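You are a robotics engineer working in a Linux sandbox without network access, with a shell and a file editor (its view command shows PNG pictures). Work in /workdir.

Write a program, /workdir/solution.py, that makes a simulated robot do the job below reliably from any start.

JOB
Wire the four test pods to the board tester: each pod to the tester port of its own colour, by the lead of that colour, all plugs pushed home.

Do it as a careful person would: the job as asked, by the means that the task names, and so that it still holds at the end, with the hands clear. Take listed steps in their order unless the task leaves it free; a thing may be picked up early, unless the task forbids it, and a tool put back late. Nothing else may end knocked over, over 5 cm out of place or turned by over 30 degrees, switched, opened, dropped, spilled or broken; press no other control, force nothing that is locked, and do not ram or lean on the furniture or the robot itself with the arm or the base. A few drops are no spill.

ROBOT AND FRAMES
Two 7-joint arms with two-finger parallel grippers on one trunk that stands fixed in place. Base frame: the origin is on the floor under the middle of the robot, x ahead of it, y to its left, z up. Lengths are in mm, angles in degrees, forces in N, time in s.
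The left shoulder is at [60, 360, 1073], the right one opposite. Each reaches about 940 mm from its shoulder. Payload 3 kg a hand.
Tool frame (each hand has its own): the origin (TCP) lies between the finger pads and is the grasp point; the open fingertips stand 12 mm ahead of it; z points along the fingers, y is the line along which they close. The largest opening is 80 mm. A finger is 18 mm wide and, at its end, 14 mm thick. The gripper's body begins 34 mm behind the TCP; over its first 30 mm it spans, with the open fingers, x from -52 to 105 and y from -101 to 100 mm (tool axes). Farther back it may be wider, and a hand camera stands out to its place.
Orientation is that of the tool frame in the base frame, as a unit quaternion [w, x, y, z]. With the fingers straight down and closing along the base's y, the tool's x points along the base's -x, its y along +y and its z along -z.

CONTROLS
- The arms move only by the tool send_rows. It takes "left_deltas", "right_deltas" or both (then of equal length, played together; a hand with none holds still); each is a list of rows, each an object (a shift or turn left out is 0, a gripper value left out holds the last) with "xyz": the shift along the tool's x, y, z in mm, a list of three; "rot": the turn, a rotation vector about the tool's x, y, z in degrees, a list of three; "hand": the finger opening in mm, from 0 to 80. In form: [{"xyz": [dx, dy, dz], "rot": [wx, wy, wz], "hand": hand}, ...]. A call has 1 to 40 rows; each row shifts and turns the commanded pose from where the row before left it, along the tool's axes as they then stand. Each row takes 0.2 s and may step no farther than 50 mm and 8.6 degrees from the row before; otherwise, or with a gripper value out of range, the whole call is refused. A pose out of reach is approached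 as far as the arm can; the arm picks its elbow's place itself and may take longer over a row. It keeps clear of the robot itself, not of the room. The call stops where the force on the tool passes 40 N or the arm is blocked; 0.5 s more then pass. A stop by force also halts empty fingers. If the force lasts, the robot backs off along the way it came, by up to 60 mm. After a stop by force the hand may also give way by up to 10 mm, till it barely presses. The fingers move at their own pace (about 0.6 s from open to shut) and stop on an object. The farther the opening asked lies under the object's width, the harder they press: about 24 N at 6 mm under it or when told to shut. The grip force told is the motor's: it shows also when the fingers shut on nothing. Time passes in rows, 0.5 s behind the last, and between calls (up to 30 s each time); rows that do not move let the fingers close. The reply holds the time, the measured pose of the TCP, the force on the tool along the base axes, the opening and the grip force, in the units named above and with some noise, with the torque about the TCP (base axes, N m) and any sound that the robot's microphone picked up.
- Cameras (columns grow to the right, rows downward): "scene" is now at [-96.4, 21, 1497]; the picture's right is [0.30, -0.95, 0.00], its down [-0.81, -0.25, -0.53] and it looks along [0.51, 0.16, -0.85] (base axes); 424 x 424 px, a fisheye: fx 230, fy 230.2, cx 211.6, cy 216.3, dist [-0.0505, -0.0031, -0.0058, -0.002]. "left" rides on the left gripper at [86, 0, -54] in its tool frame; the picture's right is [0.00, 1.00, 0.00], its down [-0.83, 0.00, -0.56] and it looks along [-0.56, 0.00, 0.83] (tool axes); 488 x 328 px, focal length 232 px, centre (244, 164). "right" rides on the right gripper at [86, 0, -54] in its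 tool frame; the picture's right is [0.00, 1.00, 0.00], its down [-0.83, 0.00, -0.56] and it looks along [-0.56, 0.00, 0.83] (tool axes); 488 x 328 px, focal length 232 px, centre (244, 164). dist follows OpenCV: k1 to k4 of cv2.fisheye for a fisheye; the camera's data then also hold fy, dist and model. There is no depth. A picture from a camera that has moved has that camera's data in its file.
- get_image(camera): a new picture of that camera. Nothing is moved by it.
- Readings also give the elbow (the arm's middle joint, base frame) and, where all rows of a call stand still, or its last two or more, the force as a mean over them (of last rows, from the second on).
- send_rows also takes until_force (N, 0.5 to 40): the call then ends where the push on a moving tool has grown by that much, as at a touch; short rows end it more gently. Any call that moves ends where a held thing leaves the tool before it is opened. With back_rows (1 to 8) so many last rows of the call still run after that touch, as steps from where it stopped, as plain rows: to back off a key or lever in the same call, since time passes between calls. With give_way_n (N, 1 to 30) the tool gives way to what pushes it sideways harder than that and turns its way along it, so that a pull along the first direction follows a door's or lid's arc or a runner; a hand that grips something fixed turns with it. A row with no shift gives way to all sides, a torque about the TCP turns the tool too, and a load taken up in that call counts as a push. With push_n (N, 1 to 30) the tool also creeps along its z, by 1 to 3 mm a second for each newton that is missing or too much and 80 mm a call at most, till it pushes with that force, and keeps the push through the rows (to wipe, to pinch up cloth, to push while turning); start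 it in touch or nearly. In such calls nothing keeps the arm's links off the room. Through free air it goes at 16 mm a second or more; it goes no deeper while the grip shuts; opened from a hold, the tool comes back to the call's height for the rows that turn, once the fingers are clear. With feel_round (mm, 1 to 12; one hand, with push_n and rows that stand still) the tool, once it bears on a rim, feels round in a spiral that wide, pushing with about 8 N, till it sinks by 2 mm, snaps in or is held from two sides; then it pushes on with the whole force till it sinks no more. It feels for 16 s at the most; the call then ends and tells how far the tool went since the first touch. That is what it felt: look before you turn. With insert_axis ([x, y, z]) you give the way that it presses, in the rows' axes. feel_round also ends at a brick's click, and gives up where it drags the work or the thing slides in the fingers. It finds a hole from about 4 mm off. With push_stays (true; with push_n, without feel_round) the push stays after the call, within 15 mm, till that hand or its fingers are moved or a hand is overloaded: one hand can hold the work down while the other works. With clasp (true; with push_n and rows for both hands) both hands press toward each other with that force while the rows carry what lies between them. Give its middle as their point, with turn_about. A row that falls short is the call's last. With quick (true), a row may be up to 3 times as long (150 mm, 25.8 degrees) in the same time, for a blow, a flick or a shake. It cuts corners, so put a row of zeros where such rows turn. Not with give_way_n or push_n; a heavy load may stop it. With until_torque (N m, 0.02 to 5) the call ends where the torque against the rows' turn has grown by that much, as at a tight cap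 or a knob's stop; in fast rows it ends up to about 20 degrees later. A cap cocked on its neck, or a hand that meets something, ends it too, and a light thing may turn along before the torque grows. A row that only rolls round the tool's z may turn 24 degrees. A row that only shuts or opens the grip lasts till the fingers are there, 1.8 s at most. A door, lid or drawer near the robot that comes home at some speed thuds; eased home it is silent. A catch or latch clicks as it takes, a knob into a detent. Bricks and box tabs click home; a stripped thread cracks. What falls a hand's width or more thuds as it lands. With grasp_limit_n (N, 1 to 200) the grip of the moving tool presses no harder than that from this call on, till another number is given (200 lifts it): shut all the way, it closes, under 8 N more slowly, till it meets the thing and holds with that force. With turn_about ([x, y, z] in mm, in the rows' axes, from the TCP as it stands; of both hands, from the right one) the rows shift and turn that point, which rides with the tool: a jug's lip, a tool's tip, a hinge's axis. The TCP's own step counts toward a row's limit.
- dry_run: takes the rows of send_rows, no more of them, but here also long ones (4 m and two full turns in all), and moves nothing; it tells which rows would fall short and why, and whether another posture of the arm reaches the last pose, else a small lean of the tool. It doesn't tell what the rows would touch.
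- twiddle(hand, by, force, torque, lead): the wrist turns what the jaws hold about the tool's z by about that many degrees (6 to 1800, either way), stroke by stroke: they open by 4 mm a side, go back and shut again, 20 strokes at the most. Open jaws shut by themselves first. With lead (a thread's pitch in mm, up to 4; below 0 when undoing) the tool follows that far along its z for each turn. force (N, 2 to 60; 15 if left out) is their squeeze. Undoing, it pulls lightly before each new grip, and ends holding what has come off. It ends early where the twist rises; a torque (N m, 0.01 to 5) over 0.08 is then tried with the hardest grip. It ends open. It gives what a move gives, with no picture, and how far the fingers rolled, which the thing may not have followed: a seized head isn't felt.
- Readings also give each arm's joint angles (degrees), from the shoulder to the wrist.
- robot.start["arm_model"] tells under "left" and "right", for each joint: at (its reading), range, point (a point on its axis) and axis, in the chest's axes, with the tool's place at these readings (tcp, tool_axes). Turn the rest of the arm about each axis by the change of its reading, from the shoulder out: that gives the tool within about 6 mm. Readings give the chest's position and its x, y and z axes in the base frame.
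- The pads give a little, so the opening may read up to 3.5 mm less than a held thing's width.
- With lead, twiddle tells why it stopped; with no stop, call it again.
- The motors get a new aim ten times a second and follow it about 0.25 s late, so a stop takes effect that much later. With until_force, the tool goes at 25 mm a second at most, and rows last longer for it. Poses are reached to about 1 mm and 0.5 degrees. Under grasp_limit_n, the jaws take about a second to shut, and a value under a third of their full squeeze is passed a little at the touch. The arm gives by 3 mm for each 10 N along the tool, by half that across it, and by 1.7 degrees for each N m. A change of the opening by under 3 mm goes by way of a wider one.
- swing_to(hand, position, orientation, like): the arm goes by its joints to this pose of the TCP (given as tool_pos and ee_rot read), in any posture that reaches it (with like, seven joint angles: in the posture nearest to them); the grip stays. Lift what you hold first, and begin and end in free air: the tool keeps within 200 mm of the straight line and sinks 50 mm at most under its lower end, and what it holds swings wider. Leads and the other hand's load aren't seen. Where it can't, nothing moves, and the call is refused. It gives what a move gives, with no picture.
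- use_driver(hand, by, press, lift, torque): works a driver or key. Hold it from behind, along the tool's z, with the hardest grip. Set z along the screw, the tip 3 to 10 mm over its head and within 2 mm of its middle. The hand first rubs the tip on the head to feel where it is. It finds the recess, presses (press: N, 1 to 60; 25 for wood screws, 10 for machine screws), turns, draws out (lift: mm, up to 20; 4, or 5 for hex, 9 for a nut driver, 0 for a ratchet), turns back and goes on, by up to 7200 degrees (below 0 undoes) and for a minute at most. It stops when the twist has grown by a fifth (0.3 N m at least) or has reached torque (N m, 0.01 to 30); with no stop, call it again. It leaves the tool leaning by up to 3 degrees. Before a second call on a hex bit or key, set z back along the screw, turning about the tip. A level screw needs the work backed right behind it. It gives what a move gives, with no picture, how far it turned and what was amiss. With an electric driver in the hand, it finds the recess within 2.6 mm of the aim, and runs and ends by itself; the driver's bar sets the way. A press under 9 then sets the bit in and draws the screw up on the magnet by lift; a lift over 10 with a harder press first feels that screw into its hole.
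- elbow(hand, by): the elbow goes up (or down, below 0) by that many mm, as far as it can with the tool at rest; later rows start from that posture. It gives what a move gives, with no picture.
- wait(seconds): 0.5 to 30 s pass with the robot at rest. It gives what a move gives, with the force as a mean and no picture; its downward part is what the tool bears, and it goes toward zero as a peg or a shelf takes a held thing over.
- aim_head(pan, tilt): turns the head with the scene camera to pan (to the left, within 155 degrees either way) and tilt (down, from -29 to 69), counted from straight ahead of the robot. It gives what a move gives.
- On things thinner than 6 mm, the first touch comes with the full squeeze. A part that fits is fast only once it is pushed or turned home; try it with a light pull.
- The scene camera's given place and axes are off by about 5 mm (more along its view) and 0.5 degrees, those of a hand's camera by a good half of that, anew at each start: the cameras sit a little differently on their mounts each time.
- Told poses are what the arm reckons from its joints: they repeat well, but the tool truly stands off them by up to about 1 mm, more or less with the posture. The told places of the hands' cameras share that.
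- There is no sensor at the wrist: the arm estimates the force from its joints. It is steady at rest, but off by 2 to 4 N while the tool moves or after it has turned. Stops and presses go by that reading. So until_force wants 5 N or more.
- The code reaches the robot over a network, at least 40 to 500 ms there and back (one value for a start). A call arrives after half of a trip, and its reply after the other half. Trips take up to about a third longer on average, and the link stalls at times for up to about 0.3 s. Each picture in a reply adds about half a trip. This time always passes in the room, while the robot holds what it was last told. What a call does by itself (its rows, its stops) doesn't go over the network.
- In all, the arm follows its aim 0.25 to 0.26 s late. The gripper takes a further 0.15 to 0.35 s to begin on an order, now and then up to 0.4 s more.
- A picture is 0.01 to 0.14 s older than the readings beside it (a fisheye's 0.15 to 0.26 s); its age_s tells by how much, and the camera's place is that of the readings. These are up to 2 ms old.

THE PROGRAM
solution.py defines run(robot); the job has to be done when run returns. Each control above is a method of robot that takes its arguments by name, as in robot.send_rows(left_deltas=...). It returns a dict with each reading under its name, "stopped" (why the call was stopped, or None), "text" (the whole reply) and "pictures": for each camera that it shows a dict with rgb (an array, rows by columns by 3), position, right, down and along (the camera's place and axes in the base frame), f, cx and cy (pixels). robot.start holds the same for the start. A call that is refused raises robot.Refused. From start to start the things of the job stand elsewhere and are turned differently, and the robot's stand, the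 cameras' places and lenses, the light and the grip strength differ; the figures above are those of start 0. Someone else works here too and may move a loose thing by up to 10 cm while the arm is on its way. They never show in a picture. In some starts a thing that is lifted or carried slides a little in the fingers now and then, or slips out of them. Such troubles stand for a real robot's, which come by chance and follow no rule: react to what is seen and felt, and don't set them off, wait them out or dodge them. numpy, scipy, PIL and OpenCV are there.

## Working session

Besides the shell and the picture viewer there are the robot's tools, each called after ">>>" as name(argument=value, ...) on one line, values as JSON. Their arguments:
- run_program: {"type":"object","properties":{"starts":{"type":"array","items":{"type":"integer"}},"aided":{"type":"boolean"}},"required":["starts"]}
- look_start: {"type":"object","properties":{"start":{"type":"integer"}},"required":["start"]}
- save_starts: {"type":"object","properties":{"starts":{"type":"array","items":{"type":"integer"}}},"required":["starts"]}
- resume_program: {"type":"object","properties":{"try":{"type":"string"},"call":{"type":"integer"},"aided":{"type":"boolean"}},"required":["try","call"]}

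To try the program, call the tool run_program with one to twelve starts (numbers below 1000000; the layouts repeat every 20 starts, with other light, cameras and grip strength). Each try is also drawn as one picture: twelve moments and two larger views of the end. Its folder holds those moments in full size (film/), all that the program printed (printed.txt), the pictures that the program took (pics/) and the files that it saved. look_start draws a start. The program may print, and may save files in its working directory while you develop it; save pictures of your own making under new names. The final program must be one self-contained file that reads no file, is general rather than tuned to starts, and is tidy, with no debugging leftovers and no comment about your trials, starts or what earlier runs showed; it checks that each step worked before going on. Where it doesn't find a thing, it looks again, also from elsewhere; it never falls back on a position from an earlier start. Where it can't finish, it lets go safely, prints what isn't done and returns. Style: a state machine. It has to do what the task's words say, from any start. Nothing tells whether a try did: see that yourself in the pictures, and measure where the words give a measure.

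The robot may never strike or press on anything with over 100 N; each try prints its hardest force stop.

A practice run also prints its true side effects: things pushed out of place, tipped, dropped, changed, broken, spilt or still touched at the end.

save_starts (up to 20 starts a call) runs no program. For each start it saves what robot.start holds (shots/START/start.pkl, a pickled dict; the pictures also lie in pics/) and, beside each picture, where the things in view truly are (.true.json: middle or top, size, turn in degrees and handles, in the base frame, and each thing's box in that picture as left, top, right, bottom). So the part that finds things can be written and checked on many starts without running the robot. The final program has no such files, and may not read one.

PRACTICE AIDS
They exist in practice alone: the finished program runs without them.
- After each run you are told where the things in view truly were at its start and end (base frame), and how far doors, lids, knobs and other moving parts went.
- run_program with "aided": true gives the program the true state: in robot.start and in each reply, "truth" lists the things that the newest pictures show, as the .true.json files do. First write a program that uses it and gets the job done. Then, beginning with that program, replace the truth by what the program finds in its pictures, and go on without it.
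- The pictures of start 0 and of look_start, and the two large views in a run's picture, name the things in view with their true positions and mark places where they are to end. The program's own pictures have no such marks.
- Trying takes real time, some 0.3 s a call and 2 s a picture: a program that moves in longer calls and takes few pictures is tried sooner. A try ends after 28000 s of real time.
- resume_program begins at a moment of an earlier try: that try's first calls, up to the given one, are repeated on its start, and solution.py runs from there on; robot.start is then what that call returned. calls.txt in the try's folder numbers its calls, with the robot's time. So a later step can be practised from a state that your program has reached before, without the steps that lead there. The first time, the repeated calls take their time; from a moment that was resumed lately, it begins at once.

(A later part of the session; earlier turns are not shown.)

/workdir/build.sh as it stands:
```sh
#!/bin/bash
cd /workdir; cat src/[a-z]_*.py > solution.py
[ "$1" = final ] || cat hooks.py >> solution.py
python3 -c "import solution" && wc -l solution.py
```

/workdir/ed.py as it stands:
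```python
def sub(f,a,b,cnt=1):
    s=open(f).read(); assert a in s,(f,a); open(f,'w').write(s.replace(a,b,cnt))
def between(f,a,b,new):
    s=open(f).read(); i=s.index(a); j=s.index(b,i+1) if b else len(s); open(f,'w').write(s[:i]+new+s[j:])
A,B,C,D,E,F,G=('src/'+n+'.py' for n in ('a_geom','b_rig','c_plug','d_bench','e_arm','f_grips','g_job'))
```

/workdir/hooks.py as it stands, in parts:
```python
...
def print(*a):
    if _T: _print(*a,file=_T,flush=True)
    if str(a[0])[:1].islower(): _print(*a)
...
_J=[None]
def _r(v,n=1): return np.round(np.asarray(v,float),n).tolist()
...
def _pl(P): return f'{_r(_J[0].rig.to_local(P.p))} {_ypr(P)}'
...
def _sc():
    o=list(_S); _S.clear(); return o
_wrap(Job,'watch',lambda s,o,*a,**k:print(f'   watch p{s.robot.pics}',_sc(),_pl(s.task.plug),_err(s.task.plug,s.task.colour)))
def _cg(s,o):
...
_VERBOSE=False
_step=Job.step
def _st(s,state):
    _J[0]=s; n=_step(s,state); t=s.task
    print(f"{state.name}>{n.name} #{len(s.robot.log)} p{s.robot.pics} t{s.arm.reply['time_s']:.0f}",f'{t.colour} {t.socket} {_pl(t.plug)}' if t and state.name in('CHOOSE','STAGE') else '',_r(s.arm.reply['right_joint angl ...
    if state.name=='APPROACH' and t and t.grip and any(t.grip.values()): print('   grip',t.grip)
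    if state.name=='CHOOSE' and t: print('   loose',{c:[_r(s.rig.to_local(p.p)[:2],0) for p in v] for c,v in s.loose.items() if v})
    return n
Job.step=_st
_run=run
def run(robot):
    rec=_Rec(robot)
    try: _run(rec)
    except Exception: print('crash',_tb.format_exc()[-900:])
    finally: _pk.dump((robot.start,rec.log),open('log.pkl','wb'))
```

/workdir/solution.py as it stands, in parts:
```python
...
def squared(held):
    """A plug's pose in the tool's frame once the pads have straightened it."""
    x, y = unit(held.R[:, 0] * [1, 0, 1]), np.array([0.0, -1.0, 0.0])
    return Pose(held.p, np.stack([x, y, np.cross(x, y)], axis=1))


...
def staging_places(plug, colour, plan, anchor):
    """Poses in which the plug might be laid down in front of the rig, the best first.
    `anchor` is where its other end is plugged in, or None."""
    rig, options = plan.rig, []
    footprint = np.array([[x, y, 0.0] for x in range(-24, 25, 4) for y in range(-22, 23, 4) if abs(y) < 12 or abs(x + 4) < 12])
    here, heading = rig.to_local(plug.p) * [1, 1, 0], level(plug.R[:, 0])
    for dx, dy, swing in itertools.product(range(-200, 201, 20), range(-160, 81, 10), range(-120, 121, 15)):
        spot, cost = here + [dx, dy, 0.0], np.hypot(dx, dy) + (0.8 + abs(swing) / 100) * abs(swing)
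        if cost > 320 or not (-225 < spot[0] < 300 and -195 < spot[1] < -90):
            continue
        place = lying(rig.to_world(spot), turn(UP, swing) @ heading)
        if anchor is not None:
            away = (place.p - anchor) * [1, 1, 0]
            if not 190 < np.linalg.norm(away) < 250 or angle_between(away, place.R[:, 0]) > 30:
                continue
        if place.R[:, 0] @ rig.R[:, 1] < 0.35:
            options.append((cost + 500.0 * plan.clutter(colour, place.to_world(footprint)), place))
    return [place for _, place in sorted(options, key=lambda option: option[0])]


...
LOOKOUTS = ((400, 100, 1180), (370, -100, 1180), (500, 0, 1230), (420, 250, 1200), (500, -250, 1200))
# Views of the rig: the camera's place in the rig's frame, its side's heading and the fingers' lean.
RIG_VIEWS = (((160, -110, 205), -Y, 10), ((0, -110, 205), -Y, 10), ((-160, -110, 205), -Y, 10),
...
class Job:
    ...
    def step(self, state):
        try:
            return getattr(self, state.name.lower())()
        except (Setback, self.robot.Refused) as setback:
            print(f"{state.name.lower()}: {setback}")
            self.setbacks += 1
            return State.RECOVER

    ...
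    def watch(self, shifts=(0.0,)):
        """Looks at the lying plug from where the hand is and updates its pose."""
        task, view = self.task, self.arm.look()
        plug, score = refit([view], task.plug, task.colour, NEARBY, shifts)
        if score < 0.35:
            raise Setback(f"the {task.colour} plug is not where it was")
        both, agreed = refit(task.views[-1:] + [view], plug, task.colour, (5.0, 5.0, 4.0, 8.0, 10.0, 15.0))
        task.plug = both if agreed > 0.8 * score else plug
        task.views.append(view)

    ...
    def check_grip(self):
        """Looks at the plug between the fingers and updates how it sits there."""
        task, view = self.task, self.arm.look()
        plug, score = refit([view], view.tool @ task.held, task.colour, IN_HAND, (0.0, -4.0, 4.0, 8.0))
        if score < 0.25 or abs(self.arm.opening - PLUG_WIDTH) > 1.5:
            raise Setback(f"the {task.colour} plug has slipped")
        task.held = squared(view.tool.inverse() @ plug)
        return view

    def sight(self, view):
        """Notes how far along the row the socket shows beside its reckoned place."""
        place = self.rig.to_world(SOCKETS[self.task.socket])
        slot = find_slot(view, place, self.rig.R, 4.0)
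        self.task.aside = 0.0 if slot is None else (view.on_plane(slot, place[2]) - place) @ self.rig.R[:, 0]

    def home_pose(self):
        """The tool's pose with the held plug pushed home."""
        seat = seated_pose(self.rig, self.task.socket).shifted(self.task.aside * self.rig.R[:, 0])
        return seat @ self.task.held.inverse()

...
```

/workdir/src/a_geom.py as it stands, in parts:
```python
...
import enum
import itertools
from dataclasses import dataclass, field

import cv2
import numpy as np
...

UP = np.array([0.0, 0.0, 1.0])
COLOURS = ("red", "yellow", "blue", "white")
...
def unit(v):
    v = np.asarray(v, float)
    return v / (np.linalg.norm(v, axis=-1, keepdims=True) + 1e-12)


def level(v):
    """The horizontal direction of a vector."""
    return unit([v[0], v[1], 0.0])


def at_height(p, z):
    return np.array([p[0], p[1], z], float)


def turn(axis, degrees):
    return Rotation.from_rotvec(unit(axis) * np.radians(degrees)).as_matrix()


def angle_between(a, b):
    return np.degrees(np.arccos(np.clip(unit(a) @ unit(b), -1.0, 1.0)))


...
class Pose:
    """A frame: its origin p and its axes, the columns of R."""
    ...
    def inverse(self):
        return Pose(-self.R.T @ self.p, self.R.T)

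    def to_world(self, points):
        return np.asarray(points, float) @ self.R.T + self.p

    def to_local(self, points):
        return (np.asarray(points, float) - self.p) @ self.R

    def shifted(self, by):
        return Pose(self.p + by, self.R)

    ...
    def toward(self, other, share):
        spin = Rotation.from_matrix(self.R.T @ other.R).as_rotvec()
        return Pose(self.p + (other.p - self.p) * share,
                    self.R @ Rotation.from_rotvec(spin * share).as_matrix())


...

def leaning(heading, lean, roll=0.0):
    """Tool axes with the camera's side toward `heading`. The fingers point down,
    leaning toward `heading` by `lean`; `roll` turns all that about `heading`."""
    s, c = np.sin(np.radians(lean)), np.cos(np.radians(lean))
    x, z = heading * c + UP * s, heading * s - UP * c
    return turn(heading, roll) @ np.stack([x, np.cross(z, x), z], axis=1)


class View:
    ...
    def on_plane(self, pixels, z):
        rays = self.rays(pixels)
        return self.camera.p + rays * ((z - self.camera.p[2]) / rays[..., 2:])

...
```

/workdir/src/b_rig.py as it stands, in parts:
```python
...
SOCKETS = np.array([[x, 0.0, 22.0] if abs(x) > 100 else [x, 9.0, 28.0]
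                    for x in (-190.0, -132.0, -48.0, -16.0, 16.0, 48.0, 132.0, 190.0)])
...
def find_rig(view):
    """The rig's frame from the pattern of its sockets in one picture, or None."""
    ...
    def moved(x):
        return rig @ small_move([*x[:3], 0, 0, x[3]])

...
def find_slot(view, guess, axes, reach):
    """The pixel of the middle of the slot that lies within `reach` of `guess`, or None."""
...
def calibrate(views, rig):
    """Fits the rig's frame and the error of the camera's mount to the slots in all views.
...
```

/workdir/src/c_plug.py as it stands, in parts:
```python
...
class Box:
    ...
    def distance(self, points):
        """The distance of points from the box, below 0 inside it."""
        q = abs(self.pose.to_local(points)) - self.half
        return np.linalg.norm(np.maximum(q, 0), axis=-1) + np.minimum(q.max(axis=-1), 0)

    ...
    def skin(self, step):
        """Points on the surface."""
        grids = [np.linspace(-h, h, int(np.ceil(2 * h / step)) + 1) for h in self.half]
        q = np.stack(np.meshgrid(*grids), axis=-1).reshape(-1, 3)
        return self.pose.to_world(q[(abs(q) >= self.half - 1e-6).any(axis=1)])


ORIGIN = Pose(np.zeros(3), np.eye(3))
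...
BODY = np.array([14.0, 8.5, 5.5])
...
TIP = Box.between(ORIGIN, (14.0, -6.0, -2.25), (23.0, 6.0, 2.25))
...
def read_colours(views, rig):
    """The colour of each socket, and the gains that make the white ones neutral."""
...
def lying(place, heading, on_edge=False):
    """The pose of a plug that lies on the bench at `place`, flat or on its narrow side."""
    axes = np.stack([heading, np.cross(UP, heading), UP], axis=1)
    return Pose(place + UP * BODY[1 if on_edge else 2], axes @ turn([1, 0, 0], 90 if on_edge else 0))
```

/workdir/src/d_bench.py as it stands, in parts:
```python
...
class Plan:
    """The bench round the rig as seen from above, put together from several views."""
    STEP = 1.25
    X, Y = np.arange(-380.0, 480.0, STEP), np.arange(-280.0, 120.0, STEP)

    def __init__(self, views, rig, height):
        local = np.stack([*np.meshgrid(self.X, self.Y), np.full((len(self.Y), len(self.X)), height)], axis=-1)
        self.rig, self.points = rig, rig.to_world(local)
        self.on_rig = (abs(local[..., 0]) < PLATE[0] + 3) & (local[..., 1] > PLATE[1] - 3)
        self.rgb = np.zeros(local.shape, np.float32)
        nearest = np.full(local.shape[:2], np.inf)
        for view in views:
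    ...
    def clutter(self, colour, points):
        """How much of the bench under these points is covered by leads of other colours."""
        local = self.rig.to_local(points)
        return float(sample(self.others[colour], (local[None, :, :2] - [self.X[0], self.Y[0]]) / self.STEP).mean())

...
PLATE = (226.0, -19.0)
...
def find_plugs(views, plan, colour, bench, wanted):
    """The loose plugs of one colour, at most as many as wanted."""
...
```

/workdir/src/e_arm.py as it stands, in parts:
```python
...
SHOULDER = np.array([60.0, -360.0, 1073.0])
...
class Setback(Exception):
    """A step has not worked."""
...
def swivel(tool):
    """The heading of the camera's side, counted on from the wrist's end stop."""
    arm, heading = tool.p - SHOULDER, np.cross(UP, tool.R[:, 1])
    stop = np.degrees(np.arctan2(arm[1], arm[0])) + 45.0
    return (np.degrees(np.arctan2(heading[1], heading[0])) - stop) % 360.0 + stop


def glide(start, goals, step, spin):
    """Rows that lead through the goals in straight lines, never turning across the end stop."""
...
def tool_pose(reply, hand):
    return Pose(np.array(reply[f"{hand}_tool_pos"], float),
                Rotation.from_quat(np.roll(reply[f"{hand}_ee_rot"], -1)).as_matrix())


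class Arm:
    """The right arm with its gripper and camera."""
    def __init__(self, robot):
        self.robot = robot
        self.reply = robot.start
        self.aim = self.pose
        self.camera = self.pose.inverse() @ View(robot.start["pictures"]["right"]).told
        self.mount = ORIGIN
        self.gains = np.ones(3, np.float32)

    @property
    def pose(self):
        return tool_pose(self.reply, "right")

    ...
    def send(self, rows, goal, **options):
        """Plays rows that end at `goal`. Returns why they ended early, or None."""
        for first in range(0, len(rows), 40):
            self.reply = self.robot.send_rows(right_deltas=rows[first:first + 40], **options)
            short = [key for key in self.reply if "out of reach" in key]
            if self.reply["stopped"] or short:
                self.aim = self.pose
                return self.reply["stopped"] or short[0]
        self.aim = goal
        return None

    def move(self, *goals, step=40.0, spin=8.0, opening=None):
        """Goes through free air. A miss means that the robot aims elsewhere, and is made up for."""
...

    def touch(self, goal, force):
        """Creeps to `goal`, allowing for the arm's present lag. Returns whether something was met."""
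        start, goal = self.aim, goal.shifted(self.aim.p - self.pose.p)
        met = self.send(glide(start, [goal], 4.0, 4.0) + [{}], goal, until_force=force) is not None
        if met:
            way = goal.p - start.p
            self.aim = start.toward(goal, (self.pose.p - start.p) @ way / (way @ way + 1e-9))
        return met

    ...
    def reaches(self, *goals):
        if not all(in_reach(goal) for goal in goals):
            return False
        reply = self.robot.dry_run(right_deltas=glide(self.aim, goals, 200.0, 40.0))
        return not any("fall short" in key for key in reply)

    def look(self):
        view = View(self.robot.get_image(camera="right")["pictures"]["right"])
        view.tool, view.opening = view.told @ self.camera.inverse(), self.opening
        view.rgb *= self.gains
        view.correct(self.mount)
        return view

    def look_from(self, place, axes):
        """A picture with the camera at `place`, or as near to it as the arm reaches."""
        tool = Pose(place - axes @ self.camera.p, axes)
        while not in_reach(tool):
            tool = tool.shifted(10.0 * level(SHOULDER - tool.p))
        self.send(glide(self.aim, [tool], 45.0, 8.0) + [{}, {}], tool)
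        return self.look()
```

```bash
cd /workdir && cp -r src bak/src_030
python3 - <<'E'
from ed import *
sub(A,'''def leaning(heading, lean, roll=0.0):
    """Tool axes with the camera's side toward `heading`. The fingers point down,
    leaning toward `heading` by `lean`; `roll` turns all that about `heading`."""''','''def leaning(heading, lean):
    """Tool axes with the camera's side toward `heading`. The fingers point down,
    leaning toward `heading` by `lean`."""''')
sub(A,'''    return turn(heading, roll) @ np.stack([x, np.cross(z, x), z], axis=1)
''','''    return np.stack([x, np.cross(z, x), z], axis=1)


def facing(tool):
    """The heading of the camera's side of the hand."""
    return level(np.cross(UP, tool.R[:, 1]))
''')
sub(A,'''def turn(axis, degrees):''','''def apart(a, b):
    """The distance between two points as seen from above."""
    return float(np.hypot(a[0] - b[0], a[1] - b[1]))


def turn(axis, degrees):''')
sub(A,'UP = np.array([0.0, 0.0, 1.0])','X, Y, UP = np.eye(3)')
sub(E,"arm, heading = tool.p - SHOULDER, np.cross(UP, tool.R[:, 1])","arm, heading = tool.p - SHOULDER, facing(tool)")
sub(E,'''        self.gains = np.ones(3, np.float32)
''','''        self.gains = np.ones(3, np.float32)
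        self.snapped = False
''')
sub(E,'''            short = [key''','''            for sound in re.findall("snap|pop", str(self.reply.get("heard"))):
                self.snapped = sound == "snap"
            short = [key''')
sub(A,'import itertools\n','import itertools\nimport re\nfrom collections import Counter\n')
sub(E,'''    def touch(self, goal, force):''','''    def drift(self, goal, step=40.0):
        """Goes toward a pose that need not be reached."""
        self.send(glide(self.aim, [goal], step, 8.0) + [{}, {}], goal)

    def touch(self, goal, force):''')
sub(E,'''        self.send(glide(self.aim, [tool], 45.0, 8.0) + [{}, {}], tool)
''','''        self.drift(tool)
''')
sub(D,'np.arange(-280.0, 120.0, STEP)','np.arange(-280.0, 70.0, STEP)')
E
cat > src/f_grips.py <<'E'


# ---------------------------------------------------------------- grips and room for the hand

CAGE = 25.0
SNUG = 19.6
PLUG_WIDTH, PLUG_THICKNESS = 16.1, 10.2
SEATED_AXES = np.stack([-UP, X, -Y], axis=1)
# From socket to loose plug, a lead lies well between these distances: nearer, its twist turns
# the plug over, and farther, it is taut. LEAD is its length between the middles of its plugs.
SLACK, TAUT, LEAD = 235.0, 268.0, 341.0
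CLEAR_OF_RIG = -120.0

HAND = np.concatenate([Box.between(ORIGIN, low, high).skin(7.0) for low, high in (
    ((-28, -100, -105), (28, 100, -37)), ((-52, -20, -84), (-28, 20, -48)),
    ((28, -25, -95), (100, 25, -54)), ((-45, -45, -210), (45, 45, -105)))])
FINGER = np.concatenate([Box.between(ORIGIN, low, high).skin(4.0) for low, high in (
    ((-9, 0, -12), (9, 14, 12.3)), ((-11, 4, -24), (11, 21, -12)), ((-12, 8, -37), (12, 26, -24)))])
FINGER_EDGE = np.array([9.0, 0.0, 12.3])


def finger_points(tool, opening):
    finger = FINGER + [0.0, opening / 2, 0.0]
    return tool.to_world(np.concatenate([finger, finger * [1, -1, 1]]))


def edge_at(point, axes):
    """The tool's pose with the fingertips' edge on the camera's side at a point."""
    return Pose(point - axes @ FINGER_EDGE, axes)


def seated_pose(rig, socket):
    return rig @ Pose(SOCKETS[socket] + UP * BODY[0], SEATED_AXES)


def rig_boxes(rig):
    """The plate, the tester, the pods with their boards, and all that stands beyond."""
    spans = [((-PLATE[0], PLATE[1], 0), (PLATE[0], 70, 3.5)), ((-76, -13, 0), (76, 70, 28)),
             ((-900, 150, 0), (900, 600, 200))]
    for x in SOCKETS[abs(SOCKETS[:, 0]) > 100, 0]:
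        spans += [((x - 26, -16, 0), (x + 26, 70, 22)), ((x - 26, 16, 0), (x + 26, 70, 32))]
    return [Box.between(rig, low, high) for low, high in spans]


class Room:
    """What the hand must not touch: the bench, the rig, loose plugs, and the seated plugs with
    the cables that rise from them. `wired` lists the filled sockets of each lead."""

    def __init__(self, rig, wired, loose):
        self.bench = rig.p[2]
        self.boxes = rig_boxes(rig)
        for sockets in filter(None, wired):
            low, high = SOCKETS[sockets].min(axis=0), SOCKETS[sockets].max(axis=0)
            self.boxes.append(Box.between(rig, low + [-9, -7, 0], at_height(high + [9, 45, 0], 160)))
        self.boxes += [Box.between(plug, (-20, -8.5, -5.5), (20, 8.5, 5.5)) for plug in loose]

    def clearance(self, points):
        return min(box.distance(points).min() for box in self.boxes)

    def admits(self, tool, opening, margin=3.0):
        hand = tool.to_world(HAND)
        return (hand[:, 2].min() > self.bench + margin and self.clearance(hand) > margin
                and self.clearance(finger_points(tool, opening)) > margin - 2.5)


@dataclass(frozen=True)
class Grip:
    """How the hand takes a lying plug: the lean of the fingers, and the heading of the
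    camera's side counted from that of the plug's tip."""
    lean: float
    skew: float = 0.0

    @property
    def opening(self):
        return CAGE + 24.0 * abs(np.sin(np.radians(self.skew)))

    def straight(self):
        """This grip once the pads have turned the plug into line."""
        return Grip(self.lean, 180.0 * round(self.skew / 180.0))

    def on(self, plug, bench):
        """The tool's pose, with the fingertips just above the plug's underside."""
        ahead, gap = (np.interp(self.lean, (0.0, 30.0, 50.0), ends) for ends in ((1.5, -2.0, -5.0), (5.0, 3.8, 1.2)))
        heading = turn(UP, self.skew) @ level(plug.R[:, 0])
        axes = leaning(heading, self.lean)
        drop = -finger_points(Pose(np.zeros(3), axes), 0.0)[:, 2].min()
        underside = plug.p[2] - abs(plug.R[2, 1:]) @ BODY[1:]
        return Pose(at_height(plug.p + ahead * heading, max(bench, underside - 1.5) + gap + drop), axes)


# Only LOW leaves room for the camera at the socket. STEEP is turned into it with the plug held;
# the others serve to move a plug.
LOW, STEEP = Grip(50.0), Grip(30.0)
MOVING_GRIPS = [Grip(lean, side + skew) for skew in (0, 15, -15, 30, -30) for side in (0, 180)
                for lean in (30, 15, 0, -15)]


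def squared(held):
    """A plug's pose in the tool's frame once the pads have straightened it."""
    x = unit(held.R[:, 0] * [1, 0, 1])
    return Pose(held.p, np.stack([x, -Y, np.cross(x, -Y)], axis=1))


def on_edge(plug):
    return abs(plug.R[2, 1]) > abs(plug.R[2, 2])


def drawn(point, anchor):
    """Where a loose plug ends up if its cable is fast at `anchor`."""
    if anchor is None or apart(point, anchor) < TAUT:
        return point
    return at_height(anchor + TAUT * level(point - anchor), point[2])


def hook_poses(plug, rig, anchor):
    """Ways for the shut fingers to get behind a plug and draw it clear of the rig: start and end."""
    front, side = -rig.R[:, 1], level(np.cross(UP, plug.R[:, 0]))
    side *= np.sign(side @ front)
    short = rig.to_local(plug.p)[1] - CLEAR_OF_RIG
    if side @ front < 0.6 or short < 0:
        return
    way = drawn(plug.p + side * min(short + 15.0, 90.0) / (side @ front), anchor) - plug.p + 5.0 * side
    for share, lean in itertools.product((0.0, 0.5), (-10.0, -25.0, -32.0)):
        heading = level(side + share * (front - side))
        behind = 13.0 + 14.0 * np.linalg.norm(heading - side)
        start = edge_at(at_height(plug.p - behind * side, rig.p[2] + 5.5), leaning(heading, lean))
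        yield start, start.shifted(way)


UNDER_FINGERS = np.array([[x, y, 0.0] for x in range(-14, 11, 4) for y in (-22, -18, -14, -10, 10, 14, 18, 22)])
UNDER_PLUG = np.array([[x, y, 0.0] for x in range(-24, 25, 4) for y in (-8, -4, 0, 4, 8)])


def staging_places(plug, colour, plan, tether):
    """Poses in which the plug might be laid down in front of the rig, the best first.
    `tether` is the lead's other end with the least and the greatest distance from it, or None."""
    rig, options = plan.rig, []
    spots = [rig.to_local(plug.p) * [1, 1, 0]] + [[x, y, 0] for x in range(-220, 301, 15) for y in range(-185, -119, 8)]
    for swing in range(-120, 121, 15):
        heading = turn(UP, swing) @ level(plug.R[:, 0])
        if heading @ rig.R[:, 1] > 0.35:
            continue
        for spot in rig.to_world([spot for spot in spots if -195 < spot[1] < CLEAR_OF_RIG + 5]):
            cost = apart(spot, plug.p) + (0.8 + abs(swing) / 100) * abs(swing)
            if tether:
                end, least, most = tether
                if apart(spot, end) > most:
                    continue
                cost += 6.0 * max(0.0, least - apart(spot, end))
                cost += 6.0 * max(0.0, angle_between(level(spot - end), heading) - 25.0)
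            options.append((cost, spot, heading))
    options.sort(key=lambda option: option[0])
    places = [(cost, lying(spot, heading)) for cost, spot, heading in options[:600]]
    places.sort(key=lambda item: item[0] + 700.0 * plan.clutter(colour, item[1].to_world(UNDER_FINGERS))
                + 400.0 * plan.clutter(colour, item[1].to_world(UNDER_PLUG)))
    return [place for _, place in places]
E
cat > src/g_job.py <<'E'


# ---------------------------------------------------------------- the job

class State(enum.Enum):
    SURVEY = enum.auto()    # find the sockets and calibrate the camera on them
    CHOOSE = enum.auto()    # look at the bench, pick a plug and a way to get at it
    HOOK = enum.auto()      # draw a plug away from the rig
    GRIP = enum.auto()      # take a lying plug
    STAGE = enum.auto()     # put it down where the hand has room
    TILT = enum.auto()      # lower the hand round it
    LAY_FLAT = enum.auto()  # tip over a plug that stands on its narrow side
    CARRY = enum.auto()     # turn it upright and bring it over its socket
    INSERT = enum.auto()    # push it home
    RELEASE = enum.auto()   # let go and back away
    UNPLUG = enum.auto()    # take a seated plug out again
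    TOW = enum.auto()       # pull a lead's stray end into the open
    RECOVER = enum.auto()   # get clear after a setback
    CHECK = enum.auto()     # look at all seated plugs
    PRESS = enum.auto()     # set one straight and press it home
    FINISH = enum.auto()
    DONE = enum.auto()


@dataclass
class Task:
    """The plug in work. Without a socket it is only to be moved."""
    plug: Pose
    socket: int = None
    tow: bool = False
    grip: Grip = None
    hook: tuple = None
    held: Pose = None
    aside: float = 0.0
    pushes: int = 0
    setting_down: bool = False


LEFT_PARK = np.array([330.0, 560.0, 1130.0])
LOOKOUTS = ((400, 100, 1180), (370, -100, 1180), (500, 0, 1230), (420, 250, 1200), (500, -250, 1200))
# Views: the camera's place in the rig's frame, its side's heading and the fingers' lean.
RIG_VIEWS = (((160, -110, 205), -Y, 10), ((0, -110, 205), -Y, 10), ((-160, -110, 205), -Y, 10),
             ((-120, -40, 225), -X, 25), ((20, -40, 225), -X, 25), ((0, -190, 150), -Y, -25),
             ((-20, -40, 225), X, 25), ((120, -40, 225), X, 25))
BENCH_VIEWS = tuple(((x, -150, 240), -Y, 14) for x in (-170, 0, 170))
OTHER_BENCH_VIEWS = tuple(((x, -185, 190), -Y, 14) for x in (-220, -90, 90, 250))
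SOCKET_VIEWS = tuple(((x, -165, 110), -Y, -25) for x in (-170, -85, 0, 85, 170))
# How far a fit may stray from its guess: along, then about the plug's axes.
NEARBY = (5.0, 5.0, 2.0, 6.0, 6.0, 15.0)
IN_HAND = (5.0, 2.0, 1.0, 1.5, 2.0, 3.0)
IN_SOCKET = (2.0, 3.0, 3.0, 3.0, 8.0, 10.0)
TRAVEL_HEIGHT = 160.0
# The most setbacks and the most looks at the bench that a lead may take, and presses for a plug.
MOST_SETBACKS, MOST_ROUNDS, MOST_PRESSES = 10, 24, 3


class Job:
    def __init__(self, robot):
        self.robot, self.arm = robot, Arm(robot)
        self.rig = self.colours = self.plan = self.lead = self.task = None
        self.seated, self.loose, self.doubtful = set(), {}, {}
        self.setbacks, self.rounds, self.presses = Counter(), Counter(), Counter()
        self.tried = []

    def step(self, state):
        try:
            return getattr(self, state.name.lower())()
        except (Setback, self.robot.Refused) as setback:
            print(f"{state.name.lower()}: {setback}")
            self.setbacks[self.lead] += 1
            if state is State.FINISH:
                return State.DONE
            return State.RECOVER if self.colours and self.setbacks[self.lead] < 2 * MOST_SETBACKS else State.FINISH

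    # ---- what is known

    @property
    def bench(self):
        return self.rig.p[2]

    @property
    def front(self):
        return -self.rig.R[:, 1]

    def socket_place(self, socket):
        return self.rig.to_world(SOCKETS[socket])

    def sockets(self, colour, filled):
        return [socket for socket, name in enumerate(self.colours) if name == colour and (socket in self.seated) == filled]

    def anchor(self):
        """Where the lead in work is already plugged in, or None."""
        filled = self.sockets(self.lead, True)
        return self.socket_place(filled[0]) if filled else None

    def room(self, *moving):
        others = [plug for plugs in self.loose.values() for plug in plugs if not any(plug is own for own in moving)]
        return Room(self.rig, [self.sockets(colour, True) for colour in COLOURS], others)

    def holding(self, width):
        return abs(self.arm.opening - width) < 1.5

    # ---- looking

    def view_from(self, place, heading, lean):
        return self.arm.look_from(self.rig.to_world(place), self.rig.R @ leaning(heading, lean))

    def views_from(self, row):
        """Pictures from a row of places, beginning at its nearer end."""
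        return [self.view_from(*view) for view in (row[::-1] if self.rig.to_local(self.arm.aim.p)[0] > 0 else row)]

    def scan(self, row):
        views = self.views_from(row)
        self.plan = Plan(views, self.rig, 5.0)
        self.loose = {colour: find_plugs(views, self.plan, colour, self.bench, len(self.sockets(colour, False)))
                      for colour in COLOURS}

    def watch(self):
        """Looks at the lying plug from where the hand is and updates its pose."""
        self.task.plug, score = refit([self.arm.look()], self.task.plug, self.lead, NEARBY, (0.0, -4.0, 4.0))
        if score < 0.3:
            raise Setback(f"the {self.lead} plug is not where it was")

    def check_grip(self):
        """Looks at the plug between the fingers and updates how it sits there."""
        task, view = self.task, self.arm.look()
        plug, score = refit([view], view.tool @ task.held, self.lead, IN_HAND, (0.0, -4.0, 4.0, 8.0))
        task.held = squared(view.tool.inverse() @ plug)
        if score < 0.25 or not self.holding(PLUG_WIDTH) or not -15.0 < task.held.inverse().p[0] < -1.0:
            raise Setback(f"the {self.lead} plug has slipped")
        return view

    def sight(self, view):
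        """Notes how far along the row the socket shows beside its reckoned place."""
        place = self.socket_place(self.task.socket)
        slot = find_slot(view, place, self.rig.R, 4.0)
        self.task.aside = 0.0 if slot is None else (view.on_plane(slot, place[2]) - place) @ self.rig.R[:, 0]

    # ---- planning

    def turn_of(self, colour):
        """A lead that is begun goes first, then one that lies on top, then that next to the rig."""
        plugs = self.loose[colour]
        if self.sockets(colour, True):
            return -1000.0
        if len(plugs) < 2:
            return 1000.0
        buried = self.plan.buried(colour, plugs)
        return min(40.0 * buried, 500.0) * (buried > 1.5) - np.mean([self.rig.to_local(plug.p)[1] for plug in plugs])

    def tasks(self):
        """What may be done next with the lead in work, the best first."""
        plugs = sorted(self.loose[self.lead], key=lambda plug: self.rig.to_local(plug.p)[0])
        sockets = self.sockets(self.lead, False)
        if len(plugs) == len(sockets) == 1:
            yield Task(plugs[0], sockets[0])
        elif len(plugs) == 2:
            spans = [apart(plugs[1 - end].p, self.socket_place(sockets[end])) for end in (0, 1)]
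            for end in np.argsort([3.0 * max(0.0, SLACK - span) + 0.4 * max(0.0, span - TAUT) for span in spans]):
                other = plugs[1 - end]
                later = Pose(drawn(other.p, self.socket_place(sockets[end])), other.R)
                if (self.rig.to_local(other.p)[1] > CLEAR_OF_RIG + 15
                        and not self.room(*plugs).admits(STEEP.on(later, self.bench), CAGE, 8.0)):
                    yield Task(other)
                yield Task(plugs[end], sockets[end])
        if len(sockets) == 2:
            yield from (Task(plug, tow=True) for plug in plugs)

    def is_new(self, plug, way):
        """Whether this way has not yet been tried twice on the plug as it lies."""
        return sum(way == earlier and apart(plug.p, place) < 8.0 for place, earlier in self.tried) < 2

    def find_grip(self, task, grips):
        room = self.room(task.plug)
        for grip in grips:
            tool = grip.on(task.plug, self.bench)
            if (self.is_new(task.plug, grip) and room.admits(tool, grip.opening)
                    and self.arm.reaches(tool.shifted(45.0 * UP), tool)):
                task.grip = grip
                return State.GRIP
        return None

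    def find_hook(self, task):
        room = self.room(task.plug)
        for start, end in hook_poses(task.plug, self.rig, self.anchor()) if self.is_new(task.plug, None) else ():
            if room.admits(start, 0.0) and self.arm.reaches(start.shifted(45.0 * UP), start, end):
                task.hook = (start, end)
                return State.HOOK
        return None

    def find_way(self, task):
        """The state that begins the task, or None if the hand cannot get at the plug."""
        if task.tow:
            return self.find_grip(task, MOVING_GRIPS)
        if on_edge(task.plug):
            return self.find_grip(task, MOVING_GRIPS) or self.find_hook(task)
        grips = [] if task.socket is None else [STEEP]
        if grips and self.anchor() is None and self.plan.clutter(self.lead, task.plug.to_world(UNDER_FINGERS)) < 0.02:
            grips.insert(0, LOW)
        return self.find_grip(task, grips) or self.find_hook(task) or self.find_grip(task, MOVING_GRIPS)

    def find_place(self, stays_held):
        """A place where the held plug can be put down and has room for the low grip."""
        task, aim, anchor = self.task, self.arm.aim, self.anchor()
        here = lying(at_height(aim.p, self.bench), turn(UP, task.grip.skew) @ facing(aim))
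        ends = sorted(self.loose[self.lead], key=lambda plug: apart(plug.p, task.plug.p))
        if anchor is not None:
            tether = (anchor, SLACK - 30.0 * stays_held, TAUT)
        else:
            tether = (ends[1].p, LEAD - 70.0, LEAD + 5.0) if len(ends) == 2 and not task.tow else None
        room = self.room(*ends[:1])
        for place in staging_places(here, self.lead, self.plan, tether):
            goal, low = task.grip.on(place, self.bench), LOW.on(place, self.bench)
            path = (aim.toward(goal, share).shifted(22.0 * UP) for share in (0.2, 0.4, 0.7))
            if (abs(swivel(goal) - swivel(aim)) < 130.0 and room.clearance(Box(place, BODY).skin(6.0)) > 8.0
                    and room.admits(low, CAGE, 5.0) and room.admits(goal, CAGE)
                    and (task.setting_down or all(room.admits(tool, PLUG_WIDTH, 0.0) for tool in path))
                    and self.arm.reaches(goal.shifted(22.0 * UP), goal, low)):
                return place
        raise Setback(f"there is no free place for the {self.lead} plug")

    def home_pose(self):
        """The tool's pose with the held plug pushed home."""
        seat = seated_pose(self.rig, self.task.socket).shifted(self.task.aside * self.rig.R[:, 0])
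        return seat @ self.task.held.inverse()

    # ---- moving

    def raised(self, tool, height):
        return Pose(at_height(tool.p, max(tool.p[2], self.bench + height)), tool.R)

    def descend(self, tool):
        """Brings the fingers down beside the plug."""
        self.arm.move(tool.shifted(16.0 * UP))
        if self.arm.touch(tool, 10.0) and self.arm.pose.p[2] > tool.p[2] + 2.5:
            raise Setback("the fingers met something on the way down")

    def back_away(self):
        """Takes the hand out from among the sockets, toward the robot."""
        depth = self.rig.to_local(self.arm.aim.p)[1]
        if depth > -35.0:
            self.arm.drift(self.arm.aim.shifted((depth + 40.0) * self.front + 3.0 * UP), step=10.0)
            self.arm.drift(self.raised(self.arm.aim.shifted(60.0 * self.front), 95.0), step=25.0)

    def leave(self):
        """Ends the task with the empty hand high over the bench."""
        self.task = None
        if self.rig.to_local(self.arm.aim.p)[2] < 90.0:
            self.arm.drift(self.raised(self.arm.aim, TRAVEL_HEIGHT - 20.0))
        return State.CHOOSE

    # ---- states

    def survey(self):
        left = tool_pose(self.robot.start, "left")
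        self.robot.send_rows(left_deltas=[{"xyz": ((LEFT_PARK - left.p) @ left.R / 10).tolist()}] * 10)
        for place in LOOKOUTS:
            self.rig = find_rig(self.arm.look_from(np.array(place, float), leaning(-X, 5.0)))
            if self.rig is None:
                continue
            views = [self.view_from(*view) for view in RIG_VIEWS]
            self.rig, mount, counts, spread = calibrate(views, self.rig)
            colours, gains = read_colours(views, self.rig)
            if counts.min() >= 2 and spread < 0.4 and colours:
                self.colours, self.arm.mount, self.arm.gains = colours, mount, gains
                return State.CHOOSE
        return State.FINISH

    def choose(self):
        waiting = [colour for colour in COLOURS if self.sockets(colour, False)
                   and self.setbacks[colour] < MOST_SETBACKS and self.rounds[colour] < MOST_ROUNDS]
        if not waiting:
            self.lead = None
            return State.CHECK
        self.scan(BENCH_VIEWS)
        if self.lead not in waiting:
            self.lead = min(waiting, key=self.turn_of)
        self.rounds[self.lead] += 1
        if len(self.loose[self.lead]) < len(self.sockets(self.lead, False)):
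            self.scan(OTHER_BENCH_VIEWS)
        for task in self.tasks():
            state = self.find_way(task)
            if state:
                self.task = task
                self.tried.append((task.plug.p, task.grip))
                return state
        if self.anchor() is None:
            colour, self.lead = self.lead, None
            self.setbacks[colour] += 3
            raise Setback(f"neither {colour} plug can be had")
        return State.UNPLUG

    def hook(self):
        arm, (start, end) = self.arm, self.task.hook
        arm.move(self.raised(start, TRAVEL_HEIGHT), start.shifted(35.0 * UP), opening=0.0)
        planned = self.task.plug
        self.watch()
        shift = (self.task.plug.p - planned.p) * [1, 1, 0]
        self.descend(start.shifted(shift))
        arm.touch(end.shifted(shift), 10.0)
        arm.move(arm.aim.shifted(25.0 * UP + 3.0 * level(start.p - end.p)))
        return self.leave()

    def grip(self):
        task, arm = self.task, self.arm
        tool = task.grip.on(task.plug, self.bench)
        arm.move(self.raised(tool, TRAVEL_HEIGHT), tool.shifted(25.0 * UP), opening=task.grip.opening)
        self.watch()
        self.descend(task.grip.on(task.plug, self.bench))
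        arm.grip(0.0)
        if not (self.holding(PLUG_WIDTH) or self.holding(PLUG_THICKNESS) or task.grip != task.grip.straight() and arm.opening > 9.0):
            raise Setback(f"the fingers closed to {arm.opening:.1f} mm, which is no plug")
        task.held = squared(arm.pose.inverse() @ task.plug)
        if task.grip not in (LOW, STEEP) or on_edge(task.plug) or not self.holding(PLUG_WIDTH):
            task.socket = None
        task.grip = task.grip.straight()
        if task.tow:
            return State.TOW
        return State.CARRY if task.grip == LOW and task.socket is not None else State.STAGE

    def stage(self):
        task, arm = self.task, self.arm
        width = arm.opening
        task.plug = self.find_place(task.socket is not None)
        goal = task.grip.on(task.plug, self.bench)
        if max(arm.aim.gap(goal)) > 6.0:
            lifted = self.raised(arm.aim, goal.p[2] - self.bench + 22.0)
            arm.move(lifted, self.raised(goal, lifted.p[2] - self.bench), goal.shifted(9.0 * UP), step=25.0)
        arm.touch(goal, 8.0)
        if task.socket is not None:
            return State.TILT
        arm.grip(max(CAGE, width + 8.0))
        task.held = None
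        return State.LAY_FLAT if abs(width - PLUG_THICKNESS) < 1.5 else self.leave()

    def tilt(self):
        task, arm = self.task, self.arm
        if not self.holding(PLUG_WIDTH):
            raise Setback(f"the {self.lead} plug has slipped")
        arm.grip(0.0, force=2.0)
        arm.move(*(Grip(lean).on(task.plug, self.bench) for lean in np.linspace(STEEP.lean, LOW.lean, 8)[1:]))
        arm.grip(0.0)
        task.grip, task.held = LOW, squared(arm.pose.inverse() @ task.plug)
        return State.CARRY

    def lay_flat(self):
        """Pushing the top away from the robot undoes the roll that the cable's twist gave the plug."""
        arm = self.arm
        lowest = finger_points(arm.aim, 0.0)[:, 2].min()
        arm.move(arm.aim.shifted((self.bench + 12.5 - lowest) * UP), opening=32.0)
        across = arm.aim.R[:, 1]
        arm.touch(arm.aim.shifted(-28.0 * np.copysign(1.0, across @ self.front) * across), 10.0)
        return self.leave()

    def carry(self):
        arm = self.arm
        self.check_grip()
        gate = self.home_pose().shifted(50.0 * self.front + 60.0 * UP)
        arm.move(self.raised(arm.aim, 85.0), gate.shifted(45.0 * self.front), gate, step=30.0)
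        self.sight(self.check_grip())
        hover = self.home_pose().shifted(25.0 * UP)
        arm.move(hover.shifted(30.0 * self.front + 2.0 * UP), hover, step=15.0)
        return State.INSERT

    def insert(self):
        task, arm = self.task, self.arm
        self.check_grip()
        home = self.home_pose()
        arm.snapped = False
        arm.move(home.shifted(12.0 * UP), step=7.0)
        arm.touch(home.shifted(5.0 * UP), 7.0)
        arm.send([{}] * 2, None, push_n=22.0, feel_round=4.0, insert_axis=(-UP @ arm.aim.R).tolist())
        arm.aim = arm.pose
        if arm.snapped:
            return State.RELEASE
        task.pushes += 1
        arm.move(self.raised(arm.aim, home.p[2] - self.bench + 25.0), step=7.0)
        if task.pushes > 1:
            raise Setback(f"the {self.lead} plug has not snapped in")
        return State.INSERT

    def release(self):
        self.arm.grip(SNUG)
        self.seated.add(self.task.socket)
        self.back_away()
        return self.leave()

    def unplug(self):
        arm, socket = self.arm, self.sockets(self.lead, True)[0]
        seat = seated_pose(self.rig, socket)
        tool = seat @ LOW.on(Pose(np.zeros(3), np.eye(3)), -BODY[2])
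        arm.move(tool.shifted(90.0 * self.front + 60.0 * UP), tool.shifted(35.0 * self.front + 2.0 * UP), opening=SNUG + 1.5)
        arm.touch(tool, 10.0)
        arm.grip(0.0)
        self.seated.remove(socket)
        if not self.holding(PLUG_WIDTH):
            raise Setback(f"there is no {self.lead} plug in its socket")
        self.task = Task(seat, tow=True, grip=LOW, held=tool.inverse() @ seat, setting_down=True)
        arm.move(arm.aim.shifted(25.0 * UP), step=5.0)
        self.back_away()
        return State.TOW

    def tow(self):
        arm = self.arm
        lifted = self.raised(arm.aim, 70.0)
        arm.move(lifted)
        arm.drift(lifted.shifted((self.rig.to_local(lifted.p)[1] + 350.0) * self.front), step=20.0)
        if arm.opening < 2.0:
            raise Setback(f"the {self.lead} plug has slipped")
        return State.STAGE

    def recover(self):
        task, arm = self.task, self.arm
        arm.send([{}] * 3, arm.aim)
        holds = task is not None and task.held is not None and arm.opening > 2.0
        self.back_away()
        if holds and not task.setting_down:
            task.socket, task.setting_down = None, True
            return State.STAGE
        if holds:
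            spot = np.clip(self.rig.to_local(arm.aim.p), (-220.0, -180.0, 0.0), (300.0, CLEAR_OF_RIG, 200.0))
            arm.drift(Pose(self.rig.to_world(spot), arm.aim.R))
            arm.touch(Pose(at_height(arm.aim.p, self.bench + 15.0), arm.aim.R), 8.0)
        arm.grip(max(CAGE, arm.opening))
        return self.leave()

    def check(self):
        if not self.seated:
            return State.FINISH
        self.arm.drift(self.raised(self.arm.aim, 100.0))
        self.arm.grip(80.0)
        views, self.doubtful = self.views_from(SOCKET_VIEWS), {}
        for socket in sorted(self.seated):
            seat = seated_pose(self.rig, socket)
            near = sorted(views, key=lambda view: apart(view.camera.p, seat.p))[:3]
            plug, score = refit(near, seat, self.colours[socket], IN_SOCKET)
            if score < 0.2:
                if not self.presses[socket]:
                    self.doubtful[socket] = seat
            elif angle_between(plug.R[:, 0], -UP) > 4.0 or plug.p[2] > seat.p[2] + 1.5:
                self.doubtful[socket] = plug
        return State.PRESS if any(self.presses[socket] < MOST_PRESSES for socket in self.doubtful) else State.FINISH

    def press(self):
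        """The fingers come round the plug's sleeve, draw it upright and bear on the shoulders."""
        arm, axes = self.arm, self.rig.R @ leaning(-Y, -50.0)
        for socket, plug in self.doubtful.items():
            if self.presses[socket] >= MOST_PRESSES:
                continue
            self.presses[socket] += 1
            top = edge_at(seated_pose(self.rig, socket).to_world(-BODY[0] * X), axes)
            entry = edge_at(plug.to_world(-(BODY[0] + 4.5) * X), axes)
            arm.move(entry.shifted(45.0 * self.front + 10.0 * UP), opening=26.0)
            arm.move(entry.shifted(20.0 * self.front), entry, step=10.0)
            over = Pose(at_height(top.p, entry.p[2]), axes)
            arm.move(over)
            arm.grip(8.5)
            if not arm.touch(top.shifted(-14.0 * UP), 18.0) or arm.pose.p[2] < top.p[2] - 5.0:
                self.seated.remove(socket)
            arm.move(over, opening=14.0)
            arm.move(over.shifted(45.0 * self.front + 6.0 * UP), step=12.0)
        self.back_away()
        return self.leave()

    def finish(self):
        if self.colours is None:
            print("not done: the tester and its pods were not found, so no lead is plugged in")
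            return State.DONE
        for socket, colour in enumerate(self.colours):
            name = f"{colour} {'pod' if abs(SOCKETS[socket, 0]) > 100 else 'port of the tester'}"
            if socket not in self.seated:
                print(f"not done: the {name} has no plug")
            elif socket in self.doubtful:
                print(f"not done: the plug in the {name} does not look pushed home")
        self.arm.grip(max(CAGE, self.arm.opening))
        self.back_away()
        self.leave()
        self.arm.drift(self.rig @ Pose(np.array([0.0, -160.0, 250.0]), leaning(-Y, 0.0)))
        return State.DONE


def run(robot):
    job, state = Job(robot), State.SURVEY
    while state is not State.DONE:
        state = job.step(state)
E
python3 - <<'E'
s=open('/workdir/hooks.py').read()
s=s.replace('s.task.colour','s.lead')
a=s.index('_step=Job.step'); b=s.index('Job.step=_st')
s=s[:a]+'''_step=Job.step
def _st(s,state):
    _J[0]=s; n=_step(s,state); t=s.task
    print(f"{state.name}>{n.name} #{len(s.robot.log)} p{s.robot.pics} t{s.arm.reply['time_s']:.0f}",f'{s.lead} {t.socket} {_pl(t.plug)} {(t.grip.lean,t.grip.skew) if t.grip else ""} {"tow" if t.tow else ""}' if t and state.name in('CHOOSE','STAGE') else '')
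    if state.name=='CHOOSE' and t: print('   loose',{c:[_r(s.rig.to_local(p.p)[:2],0) for p in v] for c,v in s.loose.items() if v})
    _sc()
    return n
_refit2=refit
def refit(views,guess,colour,slack,*a):
    o=_refit2(views,guess,colour,slack,*a)
    if slack is IN_SOCKET:
        d=guess.inverse()@o[0]; c=[t for t in _J[0].robot.truth if t['name']==colour+' plug' and np.linalg.norm(t['centre']-guess.p)<12]
        print('   seat',colour,_r(_J[0].rig.to_local(guess.p)[0],0),'score',round(o[1],2),'up',_r(-d.p[0]),'off',_r(d.p[1:]),'tilt',_r(np.degrees(d.R[1:,0])),[(t['tilt'],t['centre'][2]) for t in c])
    return o
'''+s[b:]
open('/workdir/hooks.py','w').write(s)
E
./build.sh
```

```text
1443 solution.py
```

```bash
cd /workdir && python3 - <<'E'
from ed import *
between(G,'    def recover(self):','    def check(self):','''    def recover(self):
        """Puts down what is held, in a free place if that can be done, and gets the hand clear."""
        task, arm = self.task, self.arm
        arm.send([{}] * 3, arm.aim)
        if task is not None and task.held is not None and arm.opening > 2.0:
            self.back_away()
            if not task.setting_down:
                task.socket, task.setting_down = None, True
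                return State.STAGE
            spot = np.clip(self.rig.to_local(arm.aim.p), (-220.0, -180.0, 0.0), (300.0, CLEAR_OF_RIG, 200.0))
            arm.drift(Pose(self.rig.to_world(spot), arm.aim.R))
            arm.touch(Pose(at_height(arm.aim.p, self.bench + 15.0), arm.aim.R), 8.0)
        arm.grip(min(arm.opening + 6.0, 80.0))
        self.back_away()
        return self.leave()

''')
E
./build.sh && grep -c "def hook\|def press\|def unplug" solution.py
```

```text
1444 solution.py
4
```

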